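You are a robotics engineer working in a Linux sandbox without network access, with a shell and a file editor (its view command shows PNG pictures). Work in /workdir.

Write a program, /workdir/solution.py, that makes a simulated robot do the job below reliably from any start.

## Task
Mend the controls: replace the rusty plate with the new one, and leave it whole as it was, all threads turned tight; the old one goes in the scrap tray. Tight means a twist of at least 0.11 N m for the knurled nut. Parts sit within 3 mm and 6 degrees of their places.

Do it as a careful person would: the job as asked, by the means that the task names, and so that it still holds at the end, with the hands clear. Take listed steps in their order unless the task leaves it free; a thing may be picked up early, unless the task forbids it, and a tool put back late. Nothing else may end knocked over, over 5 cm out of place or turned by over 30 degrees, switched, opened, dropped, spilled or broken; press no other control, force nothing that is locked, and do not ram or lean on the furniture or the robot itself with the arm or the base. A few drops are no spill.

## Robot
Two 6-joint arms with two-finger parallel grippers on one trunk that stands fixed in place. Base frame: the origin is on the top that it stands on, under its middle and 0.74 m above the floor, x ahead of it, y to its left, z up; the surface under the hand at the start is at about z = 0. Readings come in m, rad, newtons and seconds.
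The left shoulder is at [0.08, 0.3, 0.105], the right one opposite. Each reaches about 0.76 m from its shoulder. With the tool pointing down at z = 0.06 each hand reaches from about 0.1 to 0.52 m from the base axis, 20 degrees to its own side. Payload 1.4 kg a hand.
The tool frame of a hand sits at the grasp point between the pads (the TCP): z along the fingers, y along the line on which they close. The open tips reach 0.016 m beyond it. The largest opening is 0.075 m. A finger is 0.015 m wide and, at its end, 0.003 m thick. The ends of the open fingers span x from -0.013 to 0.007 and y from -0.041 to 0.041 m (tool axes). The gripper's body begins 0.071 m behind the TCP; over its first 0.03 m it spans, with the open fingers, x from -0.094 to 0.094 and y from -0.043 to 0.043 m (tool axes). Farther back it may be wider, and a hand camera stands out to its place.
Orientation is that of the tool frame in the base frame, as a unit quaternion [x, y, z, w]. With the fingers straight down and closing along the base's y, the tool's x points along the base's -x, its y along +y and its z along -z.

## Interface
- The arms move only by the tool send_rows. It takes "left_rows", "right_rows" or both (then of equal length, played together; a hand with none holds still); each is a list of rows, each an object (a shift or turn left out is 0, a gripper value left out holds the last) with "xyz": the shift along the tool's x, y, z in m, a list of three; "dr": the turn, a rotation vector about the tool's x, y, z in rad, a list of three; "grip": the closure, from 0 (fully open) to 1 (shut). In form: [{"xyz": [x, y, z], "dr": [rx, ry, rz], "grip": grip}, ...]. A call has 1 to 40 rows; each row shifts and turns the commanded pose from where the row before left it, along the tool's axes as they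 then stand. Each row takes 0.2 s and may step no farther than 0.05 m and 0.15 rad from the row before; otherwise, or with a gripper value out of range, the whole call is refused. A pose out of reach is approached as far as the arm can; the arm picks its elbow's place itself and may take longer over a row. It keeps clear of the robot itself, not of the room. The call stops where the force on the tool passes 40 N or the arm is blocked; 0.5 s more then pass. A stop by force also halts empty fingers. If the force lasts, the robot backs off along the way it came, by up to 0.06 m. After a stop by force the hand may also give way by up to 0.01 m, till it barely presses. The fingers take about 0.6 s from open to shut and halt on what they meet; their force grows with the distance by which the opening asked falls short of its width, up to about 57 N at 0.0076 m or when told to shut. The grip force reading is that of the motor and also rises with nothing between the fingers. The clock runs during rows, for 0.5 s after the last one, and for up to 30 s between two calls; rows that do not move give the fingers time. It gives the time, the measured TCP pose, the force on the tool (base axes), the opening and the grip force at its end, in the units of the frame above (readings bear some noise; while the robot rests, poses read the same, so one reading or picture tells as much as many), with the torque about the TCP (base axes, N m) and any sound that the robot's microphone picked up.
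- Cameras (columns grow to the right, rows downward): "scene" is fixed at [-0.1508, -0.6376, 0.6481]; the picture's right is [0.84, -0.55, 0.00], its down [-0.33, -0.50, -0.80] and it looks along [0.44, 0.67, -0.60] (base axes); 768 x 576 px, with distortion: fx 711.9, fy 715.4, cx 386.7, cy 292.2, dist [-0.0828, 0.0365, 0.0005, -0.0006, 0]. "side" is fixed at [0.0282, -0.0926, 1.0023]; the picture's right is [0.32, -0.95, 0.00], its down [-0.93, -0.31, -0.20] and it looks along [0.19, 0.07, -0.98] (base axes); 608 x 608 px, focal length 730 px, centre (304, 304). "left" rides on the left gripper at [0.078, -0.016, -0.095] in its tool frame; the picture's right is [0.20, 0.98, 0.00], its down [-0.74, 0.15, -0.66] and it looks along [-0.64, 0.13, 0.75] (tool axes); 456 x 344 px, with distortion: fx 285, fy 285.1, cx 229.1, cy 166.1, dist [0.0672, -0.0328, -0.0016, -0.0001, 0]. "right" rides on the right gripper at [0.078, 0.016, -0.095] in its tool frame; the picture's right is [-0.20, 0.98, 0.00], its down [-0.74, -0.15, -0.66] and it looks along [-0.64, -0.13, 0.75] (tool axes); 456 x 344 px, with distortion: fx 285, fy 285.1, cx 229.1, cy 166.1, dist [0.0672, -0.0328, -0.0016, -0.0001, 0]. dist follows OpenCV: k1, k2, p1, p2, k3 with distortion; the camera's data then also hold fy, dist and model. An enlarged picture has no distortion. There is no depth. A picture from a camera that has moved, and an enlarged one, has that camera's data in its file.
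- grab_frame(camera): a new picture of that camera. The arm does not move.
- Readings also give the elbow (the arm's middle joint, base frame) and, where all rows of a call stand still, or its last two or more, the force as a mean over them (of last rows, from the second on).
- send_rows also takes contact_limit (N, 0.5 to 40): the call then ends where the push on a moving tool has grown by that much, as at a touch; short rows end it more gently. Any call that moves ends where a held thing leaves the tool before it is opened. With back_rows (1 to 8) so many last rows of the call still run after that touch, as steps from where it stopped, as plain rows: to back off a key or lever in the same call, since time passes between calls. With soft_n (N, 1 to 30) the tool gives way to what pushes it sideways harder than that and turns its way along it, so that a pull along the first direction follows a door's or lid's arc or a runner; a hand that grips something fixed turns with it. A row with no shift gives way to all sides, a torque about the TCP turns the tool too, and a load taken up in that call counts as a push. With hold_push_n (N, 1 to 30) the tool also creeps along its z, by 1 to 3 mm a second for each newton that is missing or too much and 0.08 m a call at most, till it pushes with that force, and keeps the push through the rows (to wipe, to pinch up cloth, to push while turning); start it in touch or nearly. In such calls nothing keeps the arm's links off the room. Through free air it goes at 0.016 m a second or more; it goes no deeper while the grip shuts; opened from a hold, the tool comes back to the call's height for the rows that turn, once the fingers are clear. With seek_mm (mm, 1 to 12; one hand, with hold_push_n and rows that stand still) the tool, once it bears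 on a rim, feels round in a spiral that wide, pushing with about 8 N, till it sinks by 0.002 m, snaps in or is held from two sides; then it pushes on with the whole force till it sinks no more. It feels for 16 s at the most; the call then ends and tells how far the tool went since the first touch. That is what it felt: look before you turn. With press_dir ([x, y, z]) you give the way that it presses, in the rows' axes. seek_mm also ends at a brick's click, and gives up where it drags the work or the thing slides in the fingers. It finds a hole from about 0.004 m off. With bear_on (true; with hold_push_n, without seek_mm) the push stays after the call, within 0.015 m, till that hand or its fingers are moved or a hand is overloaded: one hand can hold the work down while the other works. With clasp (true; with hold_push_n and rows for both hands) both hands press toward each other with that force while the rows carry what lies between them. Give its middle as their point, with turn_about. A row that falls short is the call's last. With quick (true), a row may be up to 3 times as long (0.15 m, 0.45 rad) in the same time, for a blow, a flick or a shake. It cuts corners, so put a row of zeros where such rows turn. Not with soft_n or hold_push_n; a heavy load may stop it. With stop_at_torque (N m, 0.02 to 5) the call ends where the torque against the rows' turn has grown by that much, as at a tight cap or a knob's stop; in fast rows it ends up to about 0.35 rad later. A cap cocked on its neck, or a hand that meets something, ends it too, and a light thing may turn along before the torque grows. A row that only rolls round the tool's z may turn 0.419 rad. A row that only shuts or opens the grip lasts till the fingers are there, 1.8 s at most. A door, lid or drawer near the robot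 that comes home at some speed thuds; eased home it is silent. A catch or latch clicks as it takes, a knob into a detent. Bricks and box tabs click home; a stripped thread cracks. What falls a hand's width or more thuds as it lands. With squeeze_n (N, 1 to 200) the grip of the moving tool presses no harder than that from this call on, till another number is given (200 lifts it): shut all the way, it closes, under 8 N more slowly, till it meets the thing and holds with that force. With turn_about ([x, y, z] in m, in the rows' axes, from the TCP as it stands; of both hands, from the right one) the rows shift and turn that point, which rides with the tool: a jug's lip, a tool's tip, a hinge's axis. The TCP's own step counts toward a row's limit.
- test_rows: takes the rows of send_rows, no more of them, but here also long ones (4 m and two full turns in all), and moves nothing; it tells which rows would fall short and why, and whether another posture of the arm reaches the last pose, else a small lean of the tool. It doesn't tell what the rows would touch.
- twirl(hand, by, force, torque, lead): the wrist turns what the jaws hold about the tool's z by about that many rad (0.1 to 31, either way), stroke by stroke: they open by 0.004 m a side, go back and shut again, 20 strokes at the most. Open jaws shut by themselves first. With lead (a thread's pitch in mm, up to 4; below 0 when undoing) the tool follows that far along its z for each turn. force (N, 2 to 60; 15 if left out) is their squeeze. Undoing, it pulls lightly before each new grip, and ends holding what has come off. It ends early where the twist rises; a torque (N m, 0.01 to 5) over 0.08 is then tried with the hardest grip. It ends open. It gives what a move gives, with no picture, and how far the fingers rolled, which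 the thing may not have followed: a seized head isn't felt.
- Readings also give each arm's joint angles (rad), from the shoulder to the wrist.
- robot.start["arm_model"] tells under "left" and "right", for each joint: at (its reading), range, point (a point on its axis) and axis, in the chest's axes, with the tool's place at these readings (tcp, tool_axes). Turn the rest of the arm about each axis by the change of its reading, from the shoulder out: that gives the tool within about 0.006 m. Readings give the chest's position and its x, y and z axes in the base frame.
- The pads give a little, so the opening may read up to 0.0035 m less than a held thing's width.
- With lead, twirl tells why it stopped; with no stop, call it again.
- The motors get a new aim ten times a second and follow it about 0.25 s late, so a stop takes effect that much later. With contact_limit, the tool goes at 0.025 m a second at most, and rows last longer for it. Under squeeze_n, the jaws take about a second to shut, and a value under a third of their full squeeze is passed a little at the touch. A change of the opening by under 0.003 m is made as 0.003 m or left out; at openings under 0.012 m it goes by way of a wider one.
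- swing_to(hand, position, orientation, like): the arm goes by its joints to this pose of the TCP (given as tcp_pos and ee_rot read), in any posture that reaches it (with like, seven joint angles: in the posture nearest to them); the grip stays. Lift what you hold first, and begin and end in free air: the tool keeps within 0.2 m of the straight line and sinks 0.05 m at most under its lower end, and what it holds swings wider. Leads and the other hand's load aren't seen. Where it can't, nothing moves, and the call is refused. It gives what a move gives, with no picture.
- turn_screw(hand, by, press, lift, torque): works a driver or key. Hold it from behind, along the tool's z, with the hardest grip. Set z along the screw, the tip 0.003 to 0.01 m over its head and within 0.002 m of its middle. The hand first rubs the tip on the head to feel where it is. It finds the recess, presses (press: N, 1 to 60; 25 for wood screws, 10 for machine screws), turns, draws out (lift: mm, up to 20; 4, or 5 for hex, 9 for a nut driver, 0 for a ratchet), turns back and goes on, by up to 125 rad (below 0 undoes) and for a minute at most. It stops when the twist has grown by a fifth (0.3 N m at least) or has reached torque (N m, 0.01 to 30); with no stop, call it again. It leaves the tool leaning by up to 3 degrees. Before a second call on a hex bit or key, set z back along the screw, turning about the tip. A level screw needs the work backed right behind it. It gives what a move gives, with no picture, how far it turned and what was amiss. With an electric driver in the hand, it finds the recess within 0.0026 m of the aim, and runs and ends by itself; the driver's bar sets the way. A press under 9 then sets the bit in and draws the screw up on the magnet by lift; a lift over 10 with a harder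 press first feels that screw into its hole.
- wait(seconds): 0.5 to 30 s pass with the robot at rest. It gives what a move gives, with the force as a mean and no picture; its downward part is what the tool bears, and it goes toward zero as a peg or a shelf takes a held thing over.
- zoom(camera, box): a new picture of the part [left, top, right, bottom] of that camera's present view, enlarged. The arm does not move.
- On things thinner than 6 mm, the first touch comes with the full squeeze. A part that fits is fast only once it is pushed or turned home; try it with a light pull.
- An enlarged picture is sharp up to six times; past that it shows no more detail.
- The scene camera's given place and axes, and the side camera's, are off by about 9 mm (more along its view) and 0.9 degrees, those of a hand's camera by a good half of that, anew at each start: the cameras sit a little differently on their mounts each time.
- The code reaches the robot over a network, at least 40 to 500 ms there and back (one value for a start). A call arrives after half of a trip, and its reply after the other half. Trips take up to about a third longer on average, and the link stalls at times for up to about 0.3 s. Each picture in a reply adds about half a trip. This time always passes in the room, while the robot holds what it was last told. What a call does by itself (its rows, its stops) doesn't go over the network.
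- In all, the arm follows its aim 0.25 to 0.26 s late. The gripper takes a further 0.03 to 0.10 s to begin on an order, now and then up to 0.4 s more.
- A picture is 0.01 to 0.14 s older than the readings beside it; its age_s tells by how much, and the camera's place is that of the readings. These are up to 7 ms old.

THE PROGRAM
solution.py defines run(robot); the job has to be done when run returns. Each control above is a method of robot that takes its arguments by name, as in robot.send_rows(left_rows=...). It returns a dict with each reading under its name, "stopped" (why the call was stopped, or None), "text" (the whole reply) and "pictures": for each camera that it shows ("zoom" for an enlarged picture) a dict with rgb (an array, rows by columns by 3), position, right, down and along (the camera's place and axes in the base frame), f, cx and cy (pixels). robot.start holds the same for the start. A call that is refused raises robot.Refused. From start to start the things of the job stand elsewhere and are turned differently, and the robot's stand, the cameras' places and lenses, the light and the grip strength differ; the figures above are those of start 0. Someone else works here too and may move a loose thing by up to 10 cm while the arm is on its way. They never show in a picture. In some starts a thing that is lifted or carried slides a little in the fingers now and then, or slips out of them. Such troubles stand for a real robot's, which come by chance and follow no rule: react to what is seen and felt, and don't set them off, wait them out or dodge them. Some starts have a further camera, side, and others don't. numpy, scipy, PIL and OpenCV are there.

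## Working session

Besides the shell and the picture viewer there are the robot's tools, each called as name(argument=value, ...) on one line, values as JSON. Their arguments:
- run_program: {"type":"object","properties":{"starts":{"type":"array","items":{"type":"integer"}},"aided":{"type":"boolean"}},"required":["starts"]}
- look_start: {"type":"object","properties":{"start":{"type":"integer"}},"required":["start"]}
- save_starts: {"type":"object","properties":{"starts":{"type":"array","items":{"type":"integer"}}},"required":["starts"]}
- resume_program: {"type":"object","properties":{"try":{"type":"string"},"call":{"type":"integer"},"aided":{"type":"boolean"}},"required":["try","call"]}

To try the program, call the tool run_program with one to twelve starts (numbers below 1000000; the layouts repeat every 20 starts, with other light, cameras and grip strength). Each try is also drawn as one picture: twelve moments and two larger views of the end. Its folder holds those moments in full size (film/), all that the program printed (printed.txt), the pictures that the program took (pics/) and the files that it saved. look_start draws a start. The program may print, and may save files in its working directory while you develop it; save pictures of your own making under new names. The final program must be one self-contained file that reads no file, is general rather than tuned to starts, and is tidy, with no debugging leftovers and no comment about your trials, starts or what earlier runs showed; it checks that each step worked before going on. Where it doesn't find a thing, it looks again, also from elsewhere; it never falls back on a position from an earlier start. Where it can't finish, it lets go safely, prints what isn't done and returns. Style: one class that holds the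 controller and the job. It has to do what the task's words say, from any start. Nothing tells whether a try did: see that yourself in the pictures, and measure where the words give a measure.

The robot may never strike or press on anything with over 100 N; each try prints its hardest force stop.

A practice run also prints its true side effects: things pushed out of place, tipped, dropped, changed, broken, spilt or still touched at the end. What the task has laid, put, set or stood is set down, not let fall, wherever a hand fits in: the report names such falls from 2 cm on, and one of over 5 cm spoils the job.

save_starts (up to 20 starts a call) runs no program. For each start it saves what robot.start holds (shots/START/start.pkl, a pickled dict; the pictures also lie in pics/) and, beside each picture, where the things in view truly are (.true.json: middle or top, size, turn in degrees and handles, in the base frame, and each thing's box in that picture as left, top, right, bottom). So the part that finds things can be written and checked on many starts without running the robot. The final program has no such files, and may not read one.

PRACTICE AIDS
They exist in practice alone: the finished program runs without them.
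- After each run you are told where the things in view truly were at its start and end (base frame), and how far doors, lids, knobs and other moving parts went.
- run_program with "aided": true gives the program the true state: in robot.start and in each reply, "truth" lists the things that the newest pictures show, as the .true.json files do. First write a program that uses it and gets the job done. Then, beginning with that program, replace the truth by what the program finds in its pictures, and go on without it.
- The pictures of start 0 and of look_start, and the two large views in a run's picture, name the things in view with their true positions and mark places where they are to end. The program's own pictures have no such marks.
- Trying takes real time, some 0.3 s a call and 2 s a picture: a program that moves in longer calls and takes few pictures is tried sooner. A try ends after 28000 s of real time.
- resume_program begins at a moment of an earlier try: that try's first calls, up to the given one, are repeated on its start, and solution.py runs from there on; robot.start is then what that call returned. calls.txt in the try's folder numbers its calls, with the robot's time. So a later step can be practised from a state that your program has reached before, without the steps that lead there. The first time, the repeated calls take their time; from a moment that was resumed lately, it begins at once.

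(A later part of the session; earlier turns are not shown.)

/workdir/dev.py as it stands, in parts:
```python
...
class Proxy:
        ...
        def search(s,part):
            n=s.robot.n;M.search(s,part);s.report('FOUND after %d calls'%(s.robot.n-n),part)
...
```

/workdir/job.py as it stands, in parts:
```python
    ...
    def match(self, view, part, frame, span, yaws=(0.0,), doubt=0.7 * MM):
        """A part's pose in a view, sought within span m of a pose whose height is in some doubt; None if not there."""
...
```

run_program(starts=[25,30,1,3,4,6,7,9,12,13,14,16], aided=true)

```text
start 25: the program ran to its end; ended at 2209 s after 1615 calls; force stops 0; side effects: cp jig was pushed out of place; picture: runs/033_start25/film.png
truly, at the start (base frame, m): new plate middle [0.337, 0.251, 0.02], turned -108.0 degrees; knurled nut middle [0.282, 0.078, 0.047], turned -90.0 degrees; dome knob middle [0.282, 0.078, 0.062], turned -90.0 degrees; knurled nut middle [0.282, 0.03, 0.047], turned -90.0 degrees; dome knob middle [0.282, 0.03, 0.062], turned -90.0 degrees; knurled nut middle [0.282, -0.018, 0.047], turned -90.0 degrees; dome knob middle [0.282, -0.018, 0.062], turned -90.0 degrees; rusty plate middle [0.282, 0.03, 0.043], turned -90.0 degrees; scrap tray top [0.255, -0.243, 0.004], turned -75.0 degrees; control parts board middle [0.291, 0.265, 0.01], turned -108.0 degrees; scrap tray middle [0.255, -0.243, 0.014], turned -75.0 degrees; yellow patch lead middle [0.403, -0.516, 0.003]; blue patch lead middle [0.321, -0.516, 0.003]; red patch lead middle [0.239, -0.517, 0.003]; control jig middle [0.282, 0.03, 0.032], turned -90.0 degrees; yellow plug middle [0.383, -0.6, 0.006], turned 96.0 degrees
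truly, at the end (base frame, m): new plate middle [0.21, -0.014, 0.043], turned -110.0 degrees; knurled nut middle [0.225, 0.031, 0.047], turned 35.0 degrees; dome knob middle [0.225, 0.031, 0.062], turned -159.0 degrees; knurled nut middle [0.21, -0.014, 0.047], turned -120.0 degrees; dome knob middle [0.21, -0.014, 0.062], turned -108.0 degrees; knurled nut middle [0.194, -0.06, 0.047], turned 96.0 degrees; dome knob middle [0.194, -0.06, 0.062], turned -108.0 degrees; rusty plate middle [0.253, -0.242, 0.005], turned -75.0 degrees; scrap tray top [0.255, -0.243, 0.004], turned -75.0 degrees; control parts board middle [0.291, 0.265, 0.01], turned -108.0 degrees; red patch lead middle [0.239, -0.517, 0.003]; scrap tray middle [0.255, -0.243, 0.014], turned -75.0 degrees; blue patch lead middle [0.321, -0.516, 0.003]; red plug middle [0.219, -0.6, 0.006], turned 90.0 degrees; red plug middle [0.259, -0.6, 0.006], turned 86.0 degrees; yellow patch lead middle [0.403, -0.516, 0.003]
truly, parts that move: shipping box right back ear turns from 90 (shut) to 0 (open) degrees: 0 at the start, 0 to 0 on the way, 0 at the end; shipping box right side turns from 90 (shut) to 0 (open) degrees: 0 at the start, 0 to 0 on the way, 0 at the end
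DONE t 2209.0 real 2314 cpu 98

start 30: the program ran to its end; ended at 1190 s after 817 calls; force stops 0; side effects: none; picture: runs/033_start30/film.png
truly, at the start (base frame, m): new plate middle [0.283, 0.343, 0.02], turned -110.0 degrees; knurled nut middle [0.232, 0.178, 0.047], turned -90.0 degrees; dome knob middle [0.232, 0.178, 0.062], turned -90.0 degrees; knurled nut middle [0.232, 0.13, 0.047], turned -90.0 degrees; dome knob middle [0.232, 0.13, 0.062], turned -90.0 degrees; knurled nut middle [0.232, 0.082, 0.047], turned -90.0 degrees; dome knob middle [0.232, 0.082, 0.062], turned -90.0 degrees; rusty plate middle [0.232, 0.13, 0.043], turned -90.0 degrees; scrap tray top [0.193, -0.142, 0.004], turned -93.0 degrees; control leaflet middle [0.5, 0.184, 0.133], turned -86.0 degrees; yellow patch lead middle [0.353, -0.416, 0.003]; blue patch lead middle [0.271, -0.416, 0.003]; control parts board middle [0.238, 0.359, 0.01], turned -110.0 degrees; control jig middle [0.232, 0.13, 0.032], turned -90.0 degrees; red patch lead middle [0.189, -0.417, 0.003]; scrap tray middle [0.193, -0.142, 0.014], turned -93.0 degrees
truly, at the end (base frame, m): new plate middle [0.233, 0.132, 0.043], turned -92.0 degrees; knurled nut middle [0.235, 0.179, 0.047], turned -138.0 degrees; dome knob middle [0.235, 0.179, 0.062], turned -130.0 degrees; knurled nut middle [0.234, 0.131, 0.047], turned -18.0 degrees; dome knob middle [0.234, 0.131, 0.062], turned -91.0 degrees; knurled nut middle [0.232, 0.083, 0.047], turned -64.0 degrees; dome knob middle [0.232, 0.083, 0.062], turned -82.0 degrees; rusty plate middle [0.193, -0.152, 0.005], turned -93.0 degrees; scrap tray top [0.193, -0.142, 0.004], turned -93.0 degrees; control parts board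 middle [0.238, 0.359, 0.01], turned -110.0 degrees; blue patch lead middle [0.271, -0.416, 0.003]; red patch lead middle [0.189, -0.417, 0.003]; yellow patch lead middle [0.353, -0.416, 0.003]; blue plug middle [0.251, -0.5, 0.006], turned 125.0 degrees; blue plug middle [0.291, -0.5, 0.006], turned 87.0 degrees; red plug middle [0.209, -0.5, 0.006], turned 86.0 degrees
DONE t 1190.2 real 1413 cpu 27

start 1: the program ran to its end; ended at 344 s after 290 calls; force stops 0; side effects: none; picture: runs/033_start1/film.png
truly, at the start (base frame, m): new plate middle [0.286, 0.306, 0.02], turned -99.0 degrees; dome knob middle [0.232, 0.128, 0.062], turned -90.0 degrees; knurled nut middle [0.232, 0.08, 0.047], turned -90.0 degrees; dome knob middle [0.232, 0.08, 0.062], turned -90.0 degrees; knurled nut middle [0.232, 0.032, 0.047], turned -90.0 degrees; dome knob middle [0.232, 0.032, 0.062], turned -90.0 degrees; rusty plate middle [0.232, 0.08, 0.043], turned -90.0 degrees; scrap tray top [0.209, -0.197, 0.004], turned -64.0 degrees; control parts board middle [0.239, 0.313, 0.01], turned -99.0 degrees; yellow patch lead middle [0.353, -0.466, 0.003]; blue patch lead middle [0.271, -0.466, 0.003]; scrap tray middle [0.209, -0.197, 0.014], turned -64.0 degrees; control jig middle [0.232, 0.08, 0.032], turned -90.0 degrees; yellow plug middle [0.373, -0.55, 0.006], turned 65.0 degrees; control leaflet middle [0.491, 0.083, 0.133], turned -82.0 degrees; yellow plug middle [0.333, -0.55, 0.006], turned 96.0 degrees
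truly, at the end (base frame, m): new plate middle [0.286, 0.306, 0.02], turned -99.0 degrees; knurled nut middle [0.232, 0.128, 0.047], turned -90.0 degrees; dome knob middle [0.312, 0.131, 0.009], turned -121.0 degrees; knurled nut middle [0.232, 0.08, 0.047], turned -90.0 degrees; dome knob middle [0.311, 0.08, 0.009], turned -104.0 degrees; knurled nut middle [0.232, 0.032, 0.047], turned -90.0 degrees; dome knob middle [0.127, 0.175, 0.009], turned -52.0 degrees; rusty plate middle [0.232, 0.08, 0.043], turned -90.0 degrees; scrap tray top [0.209, -0.197, 0.004], turned -64.0 degrees; control parts board middle [0.239, 0.313, 0.01], turned -99.0 degrees; blue patch lead middle [0.271, -0.466, 0.003]; red patch lead middle [0.189, -0.467, 0.003]; yellow patch lead middle [0.353, -0.466, 0.003]; scrap tray middle [0.209, -0.197, 0.014], turned -64.0 degrees; blue plug middle [0.251, -0.55, 0.006], turned 125.0 degrees; red plug middle [0.209, -0.55, 0.006], turned 86.0 degrees
FAILED 287
ENDED t 344.1 real 421 cpu 7

start 3: the program ran to its end; ended at 1641 s after 921 calls; force stops 0; side effects: none; picture: runs/033_start3/film.png
truly, at the start (base frame, m): new plate middle [0.339, 0.36, 0.02], turned -83.0 degrees; knurled nut middle [0.282, 0.178, 0.047], turned -90.0 degrees; dome knob middle [0.282, 0.178, 0.062], turned -90.0 degrees; knurled nut middle [0.282, 0.13, 0.047], turned -90.0 degrees; dome knob middle [0.282, 0.13, 0.062], turned -90.0 degrees; knurled nut middle [0.282, 0.082, 0.047], turned -90.0 degrees; dome knob middle [0.282, 0.082, 0.062], turned -90.0 degrees; rusty plate middle [0.282, 0.13, 0.043], turned -90.0 degrees; scrap tray top [0.235, -0.137, 0.004], turned -102.0 degrees; yellow patch lead middle [0.403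, -0.416, 0.003]; control parts board middle [0.292, 0.354, 0.01], turned -83.0 degrees; blue patch lead middle [0.321, -0.416, 0.003]; control leaflet middle [0.59, 0.183, 0.133], turned -100.0 degrees; control jig middle [0.282, 0.13, 0.032], turned -90.0 degrees; yellow plug middle [0.383, -0.5, 0.006], turned 96.0 degrees; yellow plug middle [0.423, -0.5, 0.006], turned 65.0 degrees
truly, at the end (base frame, m): new plate middle [0.282, 0.13, 0.043], turned -91.0 degrees; knurled nut middle [0.282, 0.179, 0.047], turned -2.0 degrees; dome knob middle [0.452, 0.207, 0.01], turned 27.0 degrees; knurled nut middle [0.282, 0.131, 0.047], turned 16.0 degrees; dome knob middle [0.359, 0.13, 0.009], turned -127.0 degrees; knurled nut middle [0.282, 0.083, 0.047], turned -77.0 degrees; dome knob middle [0.36, 0.081, 0.009], turned -125.0 degrees; rusty plate middle [0.234, -0.143, 0.005], turned -102.0 degrees; scrap tray top [0.235, -0.137, 0.004], turned -102.0 degrees; control parts board middle [0.292, 0.354, 0.01], turned -83.0 degrees; red patch lead middle [0.239, -0.417, 0.003]; blue patch lead middle [0.321, -0.416, 0.003]; red plug middle [0.259, -0.5, 0.006], turned 86.0 degrees; blue plug middle [0.301, -0.5, 0.006], turned 125.0 degrees; red plug middle [0.219, -0.5, 0.006], turned 90.0 degrees; yellow patch lead middle [0.403, -0.416, 0.003]
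FAILED 919
ENDED t 1640.8 real 1690 cpu 60

start 4: the program ran to its end; ended at 1576 s after 1127 calls; force stops 37, the hardest at 53 N; side effects: cp jig was pushed out of place; picture: runs/033_start4/film.png
truly, at the start (base frame, m): new plate middle [0.263, 0.229, 0.02], turned -87.0 degrees; knurled nut middle [0.232, 0.028, 0.047], turned -90.0 degrees; dome knob middle [0.232, 0.028, 0.062], turned -90.0 degrees; knurled nut middle [0.232, -0.02, 0.047], turned -90.0 degrees; dome knob middle [0.232, -0.02, 0.062], turned -90.0 degrees; knurled nut middle [0.232, -0.068, 0.047], turned -90.0 degrees; dome knob middle [0.232, -0.068, 0.062], turned -90.0 degrees; rusty plate middle [0.232, -0.02, 0.043], turned -90.0 degrees; scrap tray top [0.244, -0.26, 0.004], turned -97.0 degrees; scrap tray middle [0.244, -0.26, 0.014], turned -97.0 degrees; control parts board middle [0.215, 0.226, 0.01], turned -87.0 degrees; control leaflet middle [0.486, 0.023, 0.133], turned -103.0 degrees; yellow patch lead middle [0.353, -0.566, 0.003]; blue patch lead middle [0.271, -0.566, 0.003]; control jig middle [0.232, -0.02, 0.032], turned -90.0 degrees; yellow plug middle [0.373, -0.65, 0.006], turned 65.0 degrees
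truly, at the end (base frame, m): new plate middle [0.159, -0.102, 0.045], turned -77.0 degrees; knurled nut middle [0.148, -0.055, 0.05], turned -53.0 degrees; dome knob middle [0.313, 0.027, 0.009], turned -103.0 degrees; knurled nut middle [0.159, -0.102, 0.054], turned 18.0 degrees; dome knob middle [0.31, -0.018, 0.009], turned -78.0 degrees; knurled nut middle [0.107, -0.099, 0.003], turned -72.0 degrees; dome knob middle [0.312, -0.067, 0.009], turned -78.0 degrees; rusty plate middle [0.25, -0.299, 0.005], turned -93.0 degrees; scrap tray top [0.252, -0.306, 0.004], turned -91.0 degrees; control jig middle [0.158, -0.102, 0.034], turned -77.0 degrees; scrap tray middle [0.252, -0.306, 0.014], turned -91.0 degrees; control parts board middle [0.217, 0.243, 0.01], turned -91.0 degrees; carton middle [0.197, 0.61, 0.009], turned 0.0 degrees; carton middle [0.067, 0.61, 0.011], turned 0.0 degrees; blue patch lead middle [0.271, -0.566, 0.003]; control leaflet middle [0.486, 0.023, 0.133], turned -103.0 degrees
truly, parts that move: shipping box right back ear turns from 90 (shut) to 0 (open) degrees: 0 at the start, 0 to 0 on the way, 0 at the end; shipping box right side turns from 90 (shut) to 0 (open) degrees: 0 at the start, 0 to 0 on the way, 0 at the end
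FAILED 1125
ENDED t 1575.5 real 1626 cpu 120

start 6: the program ran to its end; ended at 1406 s after 991 calls; force stops 1, the hardest at 41 N; side effects: none; picture: runs/033_start6/film.png
truly, at the start (base frame, m): new plate middle [0.249, 0.334, 0.02], turned -91.0 degrees; dome knob middle [0.232, 0.128, 0.062], turned -90.0 degrees; dome knob middle [0.232, 0.08, 0.062], turned -90.0 degrees; dome knob middle [0.232, 0.032, 0.062], turned -90.0 degrees; rusty plate middle [0.232, 0.08, 0.043], turned -90.0 degrees; scrap tray top [0.183, -0.208, 0.004], turned -95.0 degrees; control parts board middle [0.201, 0.335, 0.01], turned -91.0 degrees; yellow patch lead middle [0.353, -0.466, 0.003]; blue patch lead middle [0.271, -0.466, 0.003]; control jig middle [0.232, 0.08, 0.032], turned -90.0 degrees; scrap tray middle [0.183, -0.208, 0.014], turned -95.0 degrees; yellow plug middle [0.373, -0.55, 0.006], turned 65.0 degrees; yellow plug middle [0.333, -0.55, 0.006], turned 96.0 degrees; red patch lead middle [0.189, -0.467, 0.003]; blue plug middle [0.291, -0.55, 0.006], turned 87.0 degrees; blue plug middle [0.251, -0.55, 0.006], turned 125.0 degrees
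truly, at the end (base frame, m): new plate middle [0.233, 0.08, 0.043], turned -91.0 degrees; dome knob middle [0.233, 0.129, 0.062], turned -90.0 degrees; knurled nut middle [0.232, 0.081, 0.047], turned -70.0 degrees; dome knob middle [0.232, 0.081, 0.062], turned -161.0 degrees; knurled nut middle [0.232, 0.033, 0.047], turned -123.0 degrees; dome knob middle [0.232, 0.033, 0.062], turned -88.0 degrees; rusty plate middle [0.184, -0.201, 0.005], turned -95.0 degrees; scrap tray top [0.183, -0.208, 0.004], turned -95.0 degrees; control parts board middle [0.201, 0.335, 0.01], turned -91.0 degrees; blue patch lead middle [0.271, -0.466, 0.003]; yellow patch lead middle [0.353, -0.466, 0.003]; blue plug middle [0.251, -0.55, 0.006], turned 125.0 degrees; blue plug middle [0.291, -0.55, 0.006], turned 87.0 degrees; yellow plug middle [0.333, -0.55, 0.006], turned 96.0 degrees; scrap tray middle [0.183, -0.208, 0.014], turned -95.0 degrees; red plug middle [0.169, -0.55, 0.006], turned 90.0 degrees
DONE t 1405.6 real 1560 cpu 31

start 7: the program ran to its end; ended at 1451 s after 927 calls; force stops 0; side effects: none; picture: runs/033_start7/film.png
truly, at the start (base frame, m): new plate middle [0.306, 0.212, 0.02], turned -72.0 degrees; knurled nut middle [0.282, -0.022, 0.047], turned -90.0 degrees; dome knob middle [0.282, -0.022, 0.062], turned -90.0 degrees; knurled nut middle [0.282, -0.07, 0.047], turned -90.0 degrees; dome knob middle [0.282, -0.07, 0.062], turned -90.0 degrees; knurled nut middle [0.282, -0.118, 0.047], turned -90.0 degrees; dome knob middle [0.282, -0.118, 0.062], turned -90.0 degrees; rusty plate middle [0.282, -0.07, 0.043], turned -90.0 degrees; scrap tray top [0.281, -0.309, 0.004], turned -104.0 degrees; scrap tray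 middle [0.281, -0.309, 0.014], turned -104.0 degrees; control parts board middle [0.26, 0.197, 0.01], turned -72.0 degrees; control jig middle [0.282, -0.07, 0.032], turned -90.0 degrees; control leaflet middle [0.586, -0.031, 0.133], turned -103.0 degrees; yellow patch lead middle [0.403, -0.616, 0.003]; blue patch lead middle [0.321, -0.616, 0.003]; carton middle [0.117, 0.56, 0.011], turned 0.0 degrees
truly, at the end (base frame, m): new plate middle [0.277, -0.067, 0.043], turned -90.0 degrees; knurled nut middle [0.278, -0.02, 0.047], turned -103.0 degrees; dome knob middle [0.278, -0.068, 0.062], turned 119.0 degrees; knurled nut middle [0.278, -0.068, 0.047], turned -24.0 degrees; dome knob middle [0.278, -0.02, 0.062], turned 129.0 degrees; knurled nut middle [0.278, -0.116, 0.047], turned -78.0 degrees; dome knob middle [0.278, -0.116, 0.062], turned -106.0 degrees; rusty plate middle [0.283, -0.307, 0.005], turned -103.0 degrees; scrap tray top [0.281, -0.309, 0.004], turned -104.0 degrees; scrap tray middle [0.281, -0.309, 0.014], turned -104.0 degrees; control parts board middle [0.26, 0.197, 0.01], turned -72.0 degrees; carton middle [0.247, 0.56, 0.009], turned 0.0 degrees; carton middle [0.117, 0.56, 0.011], turned 0.0 degrees; red patch lead middle [0.239, -0.617, 0.003]; blue patch lead middle [0.321, -0.616, 0.003]; control jig middle [0.278, -0.068, 0.032], turned -90.0 degrees
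truly, parts that move: shipping box right back ear turns from 90 (shut) to 0 (open) degrees: 0 at the start, 0 to 0 on the way, 0 at the end; shipping box right side turns from 90 (shut) to 0 (open) degrees: 0 at the start, 0 to 0 on the way, 0 at the end; shipping box right front ear turns from 90 (shut) to 0 (open) degrees: -0 at the start, -0 to -0 on the way, -0 at the end
DONE t 1450.9 real 1520 cpu 45

start 9: the program ran to its end; ended at 906 s after 482 calls; force stops 0; side effects: none; picture: runs/033_start9/film.png
truly, at the start (base frame, m): new plate middle [0.335, 0.293, 0.02], turned -103.0 degrees; knurled nut middle [0.282, 0.078, 0.047], turned -90.0 degrees; dome knob middle [0.282, 0.078, 0.062], turned -90.0 degrees; knurled nut middle [0.282, 0.03, 0.047], turned -90.0 degrees; dome knob middle [0.282, 0.03, 0.062], turned -90.0 degrees; knurled nut middle [0.282, -0.018, 0.047], turned -90.0 degrees; dome knob middle [0.282, -0.018, 0.062], turned -90.0 degrees; rusty plate middle [0.282, 0.03, 0.043], turned -90.0 degrees; scrap tray top [0.253, -0.263, 0.004], turned -88.0 degrees; control parts board middle [0.288, 0.303, 0.01], turned -103.0 degrees; scrap tray middle [0.253, -0.263, 0.014], turned -88.0 degrees; yellow patch lead middle [0.403, -0.516, 0.003]; blue patch lead middle [0.321, -0.516, 0.003]; control leaflet middle [0.556, 0.062, 0.133], turned -97.0 degrees; red patch lead middle [0.239, -0.517, 0.003]; control jig middle [0.282, 0.03, 0.032], turned -90.0 degrees
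truly, at the end (base frame, m): new plate middle [0.279, 0.031, 0.058], turned -91.0 degrees; knurled nut middle [0.206, 0.08, 0.003], turned 10.0 degrees; dome knob middle [0.362, 0.075, 0.009], turned -126.0 degrees; knurled nut middle [0.205, 0.031, 0.003], turned 4.0 degrees; dome knob middle [0.363, 0.027, 0.009], turned -104.0 degrees; knurled nut middle [0.204, -0.012, 0.003], turned 28.0 degrees; dome knob middle [0.362, -0.02, 0.009], turned -77.0 degrees; rusty plate middle [0.253, -0.253, 0.005], turned -89.0 degrees; scrap tray top [0.253, -0.263, 0.004], turned -88.0 degrees; control parts board middle [0.288, 0.303, 0.01], turned -103.0 degrees; scrap tray middle [0.253, -0.263, 0.014], turned -88.0 degrees; red patch lead middle [0.239, -0.517, 0.003]; blue patch lead middle [0.321, -0.516, 0.003]; yellow patch lead middle [0.403, -0.516, 0.003]; red plug middle [0.259, -0.6, 0.006], turned 86.0 degrees; red plug middle [0.219, -0.6, 0.006], turned 90.0 degrees
truly, parts that move: shipping box right back ear turns from 90 (shut) to 0 (open) degrees: 0 at the start, 0 to 0 on the way, 0 at the end
FAILED 480
ENDED t 905.8 real 945 cpu 99

start 12: the program ran to its end; ended at 967 s after 552 calls; force stops 0; side effects: cp jig was pushed out of place; picture: runs/033_start12/film.png
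truly, at the start (base frame, m): new plate middle [0.284, 0.22, 0.02], turned -102.0 degrees; knurled nut middle [0.232, 0.028, 0.047], turned -90.0 degrees; dome knob middle [0.232, 0.028, 0.062], turned -90.0 degrees; knurled nut middle [0.232, -0.02, 0.047], turned -90.0 degrees; dome knob middle [0.232, -0.02, 0.062], turned -90.0 degrees; dome knob middle [0.232, -0.068, 0.062], turned -90.0 degrees; rusty plate middle [0.232, -0.02, 0.043], turned -90.0 degrees; scrap tray top [0.276, -0.256, 0.004], turned -110.0 degrees; scrap tray middle [0.276, -0.256, 0.014], turned -110.0 degrees; control parts board middle [0.237, 0.23, 0.01], turned -102.0 degrees; control leaflet middle [0.523, -0.028, 0.133], turned -88.0 degrees; yellow patch lead middle [0.353, -0.566, 0.003]; blue patch lead middle [0.271, -0.566, 0.003]; control jig middle [0.232, -0.02, 0.032], turned -90.0 degrees; red patch lead middle [0.189, -0.567, 0.003]; carton middle [0.197, 0.61, 0.009], turned 0.0 degrees
truly, at the end (base frame, m): new plate middle [0.179, 0.006, 0.046], turned -61.0 degrees; knurled nut middle [0.156, 0.048, 0.055], turned 8.0 degrees; dome knob middle [0.351, -0.026, 0.009], turned -104.0 degrees; dome knob middle [0.309, -0.019, 0.009], turned -85.0 degrees; knurled nut middle [0.149, -0.068, 0.003], turned 38.0 degrees; dome knob middle [0.311, -0.066, 0.009], turned -78.0 degrees; rusty plate middle [0.275, -0.257, 0.005], turned -110.0 degrees; scrap tray top [0.276, -0.256, 0.004], turned -110.0 degrees; scrap tray middle [0.276, -0.256, 0.014], turned -110.0 degrees; control parts board middle [0.237, 0.23, 0.01], turned -102.0 degrees; blue patch lead middle [0.271, -0.566, 0.003]; red patch lead middle [0.189, -0.567, 0.003]; yellow patch lead middle [0.353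, -0.566, 0.003]; carton middle [0.197, 0.61, 0.009], turned 0.0 degrees; blue plug middle [0.251, -0.65, 0.006], turned 125.0 degrees; red plug middle [0.209, -0.65, 0.006], turned 86.0 degrees
truly, parts that move: shipping box right back ear turns from 90 (shut) to 0 (open) degrees: 0 at the start, 0 to 0 on the way, 0 at the end; shipping box right lid wing turns from 90 (shut) to 0 (open) degrees: 0 at the start, 0 to 0 on the way, 0 at the end
FAILED 550
ENDED t 966.5 real 1015 cpu 48

start 13: the program ran to its end; ended at 1309 s after 948 calls; force stops 0; side effects: cp jig was pushed out of place; picture: runs/033_start13/film.png
truly, at the start (base frame, m): new plate middle [0.306, 0.331, 0.02], turned -82.0 degrees; knurled nut middle [0.282, 0.128, 0.047], turned -90.0 degrees; dome knob middle [0.282, 0.128, 0.062], turned -90.0 degrees; knurled nut middle [0.282, 0.08, 0.047], turned -90.0 degrees; dome knob middle [0.282, 0.08, 0.062], turned -90.0 degrees; knurled nut middle [0.282, 0.032, 0.047], turned -90.0 degrees; dome knob middle [0.282, 0.032, 0.062], turned -90.0 degrees; rusty plate middle [0.282, 0.08, 0.043], turned -90.0 degrees; scrap tray top [0.267, -0.17, 0.004], turned -115.0 degrees; control parts board middle [0.259, 0.325, 0.01], turned -82.0 degrees; yellow patch lead middle [0.403, -0.466, 0.003]; scrap tray middle [0.267, -0.17, 0.014], turned -115.0 degrees; blue patch lead middle [0.321, -0.466, 0.003]; red patch lead middle [0.239, -0.467, 0.003]; control jig middle [0.282, 0.08, 0.032], turned -90.0 degrees; yellow plug middle [0.383, -0.55, 0.006], turned 96.0 degrees
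truly, at the end (base frame, m): new plate middle [0.211, 0.165, 0.043], turned 8.0 degrees; knurled nut middle [0.258, 0.171, 0.047], turned -159.0 degrees; dome knob middle [0.441, 0.255, 0.009], turned 48.0 degrees; knurled nut middle [0.21, 0.164, 0.047], turned -139.0 degrees; dome knob middle [0.177, 0.08, 0.009], turned -111.0 degrees; knurled nut middle [0.163, 0.158, 0.047], turned -136.0 degrees; dome knob middle [0.128, 0.073, 0.009], turned -113.0 degrees; rusty plate middle [0.261, -0.176, 0.005], turned -115.0 degrees; scrap tray top [0.264, -0.176, 0.004], turned -115.0 degrees; control parts board middle [0.259, 0.325, 0.01], turned -82.0 degrees; red patch lead middle [0.239, -0.467, 0.003]; blue patch lead middle [0.321, -0.466, 0.003]; scrap tray middle [0.264, -0.176, 0.014], turned -115.0 degrees; red plug middle [0.259, -0.55, 0.006], turned 86.0 degrees; red plug middle [0.219, -0.55, 0.006], turned 90.0 degrees; yellow patch lead middle [0.403, -0.466, 0.003]
FAILED 946
ENDED t 1309.0 real 1516 cpu 111

start 14: the program ran to its end; ended at 896 s after 638 calls; force stops 0; side effects: none; picture: runs/033_start14/film.png
truly, at the start (base frame, m): new plate middle [0.309, 0.278, 0.02], turned -93.0 degrees; knurled nut middle [0.282, 0.078, 0.047], turned -90.0 degrees; dome knob middle [0.282, 0.078, 0.062], turned -90.0 degrees; knurled nut middle [0.282, 0.03, 0.047], turned -90.0 degrees; dome knob middle [0.282, 0.03, 0.062], turned -90.0 degrees; knurled nut middle [0.282, -0.018, 0.047], turned -90.0 degrees; dome knob middle [0.282, -0.018, 0.062], turned -90.0 degrees; rusty plate middle [0.282, 0.03, 0.043], turned -90.0 degrees; scrap tray top [0.251, -0.226, 0.004], turned -86.0 degrees; control parts board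 middle [0.261, 0.28, 0.01], turned -93.0 degrees; scrap tray middle [0.251, -0.226, 0.014], turned -86.0 degrees; yellow patch lead middle [0.403, -0.516, 0.003]; blue patch lead middle [0.321, -0.516, 0.003]; red patch lead middle [0.239, -0.517, 0.003]; control leaflet middle [0.55, 0.034, 0.133], turned -77.0 degrees; control jig middle [0.282, 0.03, 0.032], turned -90.0 degrees
truly, at the end (base frame, m): new plate middle [0.282, 0.03, 0.043], turned -91.0 degrees; knurled nut middle [0.282, 0.078, 0.047], turned -160.0 degrees; dome knob middle [0.362, 0.079, 0.009], turned -126.0 degrees; knurled nut middle [0.203, 0.028, 0.003], turned 15.0 degrees; dome knob middle [0.361, 0.029, 0.009], turned -104.0 degrees; knurled nut middle [0.203, -0.015, 0.003], turned 33.0 degrees; dome knob middle [0.362, -0.018, 0.009], turned -76.0 degrees; rusty plate middle [0.251, -0.214, 0.005], turned -86.0 degrees; scrap tray top [0.251, -0.226, 0.004], turned -86.0 degrees; control parts board middle [0.261, 0.28, 0.01], turned -93.0 degrees; red patch lead middle [0.239, -0.517, 0.003]; scrap tray middle [0.251, -0.226, 0.014], turned -86.0 degrees; blue patch lead middle [0.321, -0.516, 0.003]; yellow patch lead middle [0.403, -0.516, 0.003]; red plug middle [0.259, -0.6, 0.006], turned 86.0 degrees; blue plug middle [0.301, -0.6, 0.006], turned 125.0 degrees
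FAILED 636
ENDED t 895.6 real 957 cpu 53

start 16: the program ran to its end; ended at 207 s after 194 calls; force stops 0; side effects: none; picture: runs/033_start16/film.png
truly, at the start (base frame, m): new plate middle [0.321, 0.289, 0.02], turned -85.0 degrees; knurled nut middle [0.282, 0.078, 0.047], turned -90.0 degrees; dome knob middle [0.282, 0.078, 0.062], turned -90.0 degrees; knurled nut middle [0.282, 0.03, 0.047], turned -90.0 degrees; dome knob middle [0.282, 0.03, 0.062], turned -90.0 degrees; knurled nut middle [0.282, -0.018, 0.047], turned -90.0 degrees; dome knob middle [0.282, -0.018, 0.062], turned -90.0 degrees; rusty plate middle [0.282, 0.03, 0.043], turned -90.0 degrees; scrap tray top [0.24, -0.236, 0.004], turned -97.0 degrees; control parts board middle [0.273, 0.285, 0.01], turned -85.0 degrees; scrap tray middle [0.24, -0.236, 0.014], turned -97.0 degrees; yellow patch lead middle [0.403, -0.516, 0.003]; blue patch lead middle [0.321, -0.516, 0.003]; red patch lead middle [0.239, -0.517, 0.003]; control jig middle [0.282, 0.03, 0.032], turned -90.0 degrees; control leaflet middle [0.552, -0.025, 0.133], turned -93.0 degrees
truly, at the end (base frame, m): new plate middle [0.321, 0.289, 0.02], turned -85.0 degrees; knurled nut middle [0.282, 0.078, 0.047], turned -90.0 degrees; dome knob middle [0.337, 0.042, 0.009], turned -93.0 degrees; knurled nut middle [0.282, 0.03, 0.047], turned -90.0 degrees; dome knob middle [0.282, 0.03, 0.062], turned -90.0 degrees; knurled nut middle [0.282, -0.018, 0.047], turned -90.0 degrees; dome knob middle [0.282, -0.018, 0.062], turned -90.0 degrees; rusty plate middle [0.282, 0.03, 0.043], turned -90.0 degrees; scrap tray top [0.24, -0.236, 0.004], turned -97.0 degrees; control parts board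 middle [0.273, 0.285, 0.01], turned -85.0 degrees; scrap tray middle [0.24, -0.236, 0.014], turned -97.0 degrees; red patch lead middle [0.239, -0.517, 0.003]; blue patch lead middle [0.321, -0.516, 0.003]; yellow patch lead middle [0.403, -0.516, 0.003]; red plug middle [0.259, -0.6, 0.006], turned 86.0 degrees; blue plug middle [0.301, -0.6, 0.006], turned 125.0 degrees
FAILED 192
ENDED t 207.4 real 224 cpu 30
```

```bash
cd /workdir && cat > key.py <<'E'
import re,sys
run,st=sys.argv[1:3];lo,hi=(int(x) for x in (sys.argv[3:5] or (0,99999)));pat=sys.argv[5] if len(sys.argv)>5 else 'INJECTED|AGAIN|FOUND|STOPPED|dragged|FAILED|Stopped|says|STEP'
n=0
for l in open(f'runs/{run}_start{st}/log.txt'):
    m=re.match(r'\s*\[(\d+)\]',l);n=int(m[1]) if m else n
    if lo<=n<=hi and re.search(pat,l) and 'heard: pop' not in l and not re.search(r'says: stops so far[^|]*$',l):
        l=re.sub(r' sigma \[.*?\]','',l.strip());l=re.sub(r' Tz \S+','',l);l=re.sub(r'\s+',' ',l)
        if 'STEP' in l: l=l.split(' tcp')[0]
        if pat!='.' and ('AGAIN' in l or 'INJ' in l): l=l.split(' lean')[0]
        print(l[:170])
E
for s in 16 1; do echo == $s; python3 key.py 033 $s; done
```

```text
== 16
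[13] STEP take_off knob0 L t 13
[37] INJECTED knob L t 33 tcp [77.6 47.8 93.3]
[38] AGAIN take_off 0 L t 34 tcp [77.6 48.2 93.4]
[47] FOUND after 9 calls knob [55. 12. 9.] tilt 90 yaw 0 | true ([55.0, 12.0, 9.0], 90, -93.0)
[52] AGAIN take_off 1 L t 48 tcp [54.5 12.3 51.9]
[61] FOUND after 9 calls knob [53. 12. 9.] tilt 90 yaw -180 | true ([55.0, 12.0, 9.0], 90, -93.0)
[66] AGAIN take_off 2 L t 63 tcp [52.6 11.8 54.3]
[75] FOUND after 9 calls knob [53. 12. 9.] tilt 90 yaw -180 | true ([55.0, 12.0, 9.0], 90, -93.0)
[80] AGAIN take_off 3 L t 79 tcp [52.7 12.3 53.2]
[89] FOUND after 9 calls knob [52. 12. 9.] tilt 90 yaw -180 | true ([55.0, 12.0, 9.0], 90, -93.0)
[94] AGAIN take_off 4 L t 95 tcp [51.4 10.9 52.6]
[103] FOUND after 9 calls knob [53. 12. 9.] tilt 90 yaw -180 | true ([55.0, 12.0, 9.0], 90, -93.0)
[108] AGAIN take_off 5 L t 111 tcp [51.6 11.2 53.9]
[117] FOUND after 9 calls knob [52. 11. 9.] tilt 90 yaw -180 | true ([55.0, 12.0, 9.0], 90, -93.0)
[122] AGAIN take_off 6 L t 126 tcp [51.8 10.2 54.6]
[131] FOUND after 9 calls knob [57. 12. 9.] tilt 90 yaw -10 | true ([55.0, 12.0, 9.0], 90, -93.0)
[136] AGAIN take_off 7 L t 141 tcp [56.1 11.7 52. ]
[145] FOUND after 9 calls knob [53. 12. 9.] tilt 90 yaw -180 | true ([55.0, 12.0, 9.0], 90, -93.0)
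[150] AGAIN take_off 8 L t 156 tcp [53. 11.5 52.4]
[159] FOUND after 9 calls knob [51. 11. 9.] tilt 90 yaw -180 | true ([55.0, 12.0, 9.0], 90, -93.0)
[164] AGAIN take_off 9 L t 172 tcp [49.3 10.1 51.6]
[173] FOUND after 9 calls knob [53. 13. 9.] tilt 90 yaw -180 | true ([55.0, 12.0, 9.0], 90, -93.0)
[178] AGAIN take_off 10 L t 187 tcp [53.2 12.1 53.2]
[187] FOUND after 9 calls knob [53. 12. 9.] tilt 90 yaw -180 | true ([55.0, 12.0, 9.0], 90, -93.0)
[192] AGAIN take_off 11 L t 202 tcp [52.9 10.4 53.6]
Stopped: the step failed again and again. Not done: take the knobs off; take the nuts off; put the rusty plate in the tray; put the new plate on; screw the nuts on; make 
FAILED 192
[192] FAILED L t 202 tcp [52.9 10.4 53.6] lean [14.2 -0.5] yaw -0.2 F [2.8, -4.0, 1.8] w 37.5 0.0
== 1
[13] STEP take_off knob0 L t 14
[42] STEP take_off knob1 L t 43
[57] INJECTED knob L t 59 tcp [38.2 -0.4 93.5]
[58] AGAIN take_off 0 L t 60 tcp [39. -0.1 94. ]
[67] FOUND after 9 calls knob [-0. 1. 64.] tilt 0 yaw -2 | true ([0.0, 0.0, 63.0], 0, -93.0)
[80] AGAIN take_off 1 L t 87 tcp [ 0.2 -1.2 98. ]
[92] STEP take_off knob2 L t 98
[103] INJECTED knob L t 111 tcp [ -1.4 -45.9 83.6]
Stopped: there is no free place for a knob. Not done: take the knobs off; take the nuts off; put the rusty plate in the tray; put the new plate on; screw the nuts on; mak
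FAILED 287
[287] FAILED L t 337 tcp [-107.3 96.8 52. ] lean [ 0.2 -0.3] yaw -18.4 F [2.2, 0.1, -3.4] w 17.5 42.2
[288] STOPPED send_rows: stopped in row 10 (left hand): the force on the tool changed by as much as was asked; the commanded pose now lies on the row's line, as far along
[288] send_rows says: stopped in row 10 (left hand): the force on the tool changed by as much as was asked; the commanded pose now lies on the row's line, as far along as
```

```bash
cd /workdir && python3 key.py 033 16 47 66 . ; python3 key.py 033 1 98 135 .; ls runs/033_start16/ov | sed -n 12,26p | tr '\n' ' '
```

```text
[47] fit knob share 0.56 n 93 at [45.2 11.82 9.57]
[47] FOUND after 9 calls knob [55. 12. 9.] tilt 90 yaw 0 | true ([55.0, 12.0, 9.0], 90, -93.0)
[52] fit knob share 0.37 n 49 at [47.77 11.62 9.23]
[52] AGAIN take_off 1 L t 48 tcp [54.5 12.3 51.9] lean [-3.7 -0. ] yaw -0.4 F [1.3, -1.3, 1.3] w 37.5 0.1
[57] fit knob share 0.48 n 60 at [55.16 19.01 11.06]
[59] fit knob share 0.67 n 92 at [45.01 12.59 14.25]
[61] fit knob share 0.53 n 71 at [62.23 11.97 7.92]
[61] FOUND after 9 calls knob [53. 12. 9.] tilt 90 yaw -180 | true ([55.0, 12.0, 9.0], 90, -93.0)
[66] fit knob share 1.00 n 20 at [59.79 9.99 9.21]
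[66] AGAIN take_off 2 L t 63 tcp [52.6 11.8 54.3] lean [14.3 -0.5] yaw -0.3 F [0.7, -0.9, 2.2] w 37.5 0.1
[101] took L t 107 tcp [ -0.7 -47.1 66.9] lean [0. 0.3] yaw -57.9 F [-0.1, -0.2, -0.3] w 17.8 41.5
[103] INJECTED knob L t 111 tcp [ -1.4 -45.9 83.6] lean [-0.3 0.9] yaw -58.0 F [-0.3, 0.1, -0.9] w 26.9 0.0
[105] fit held share 0.19 n 15 at [ 2.46 -51.73 70.59]
[108] bare: shown 1.00 odd 0.000 light 0.10 L t 114 tcp [ 78.6 -48.3 98.8] lean [ 0.3 -0.7] yaw -47.8 F [-5.7, 4.7, -3.1] w 17.5 41.9
[111] setting down L t 119 tcp [ 78.2 -47.7 30.3] lean [ 0.4 -0.7] yaw -69.7 F [1.6, -1.9, 7.1] w 17.5 41.5
[115] bare: shown 1.00 odd 0.000 light 0.08 L t 123 tcp [ 78.2 -71.8 98.5] lean [ 0.4 -0.8] yaw -50.2 F [2.9, -3.4, 1.1] w 17.5 41.1
[118] setting down L t 128 tcp [ 78.6 -71.4 30.4] lean [ 0.5 -0.7] yaw -72.4 F [3.5, -5.1, 9.3] w 17.5 42.1
[122] bare: shown 1.00 odd 0.000 light 0.05 L t 132 tcp [ 79. -94.7 98.4] lean [ 0.3 -0.7] yaw -52.3 F [-5.4, 7.2, -3.3] w 17.5 42.0
[125] setting down L t 137 tcp [ 78.5 -96.1 30.6] lean [ 0.6 -0.7] yaw -74.3 F [3.9, -4.8, 7.1] w 17.5 42.3
[129] bare: shown 1.00 odd 0.000 light 0.18 L t 142 tcp [78.3 95.3 97.4] lean [ 0.2 -0.3] yaw -28.1 F [-2.2, 1.2, -1.4] w 17.5 42.2
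[132] setting down L t 147 tcp [77.7 96.6 28.9] lean [ 0.3 -0.7] yaw -72.1 F [1.7, -1.3, 12.1] w 17.5 41.7
0045_knob.jpg 0047_knob.jpg 0052_knob.jpg 0057_knob.jpg 0059_knob.jpg 0061_knob.jpg 0066_knob.jpg 0071_knob.jpg 0073_knob.jpg 0075_knob.jpg 0080_knob.jpg 0085_knob.jpg 0087_knob.jpg 0089_knob.jpg 0094_knob.jpg 
```

```bash
cd /workdir && cat > ov.py <<'E'
import sys,glob,cv2,numpy as np
ims=[]
for a in sys.argv[1:]:
    d,ns=a.split(':')
    for n in ns.split(','):
        for f in sorted(glob.glob(f'runs/{d.replace("_","_start")}/ov/{int(n):04d}_*.jpg'))[-1:]:
            im=cv2.resize(cv2.imread(f),(456,344),interpolation=cv2.INTER_AREA);cv2.putText(im,f'{d}:{n}',(5,20),0,.6,(0,255,255),2);ims.append(im)
c=min(4,len(ims));ims+=[ims[0]*0]*(-len(ims)%c)
cv2.imwrite('t.png',np.vstack([np.hstack(ims[i:i+c]) for i in range(0,len(ims),c)]))
E
python3 ov.py 033_16:43,45,47,52,59,61,66 033_1:105
```

```text
(no output)
```

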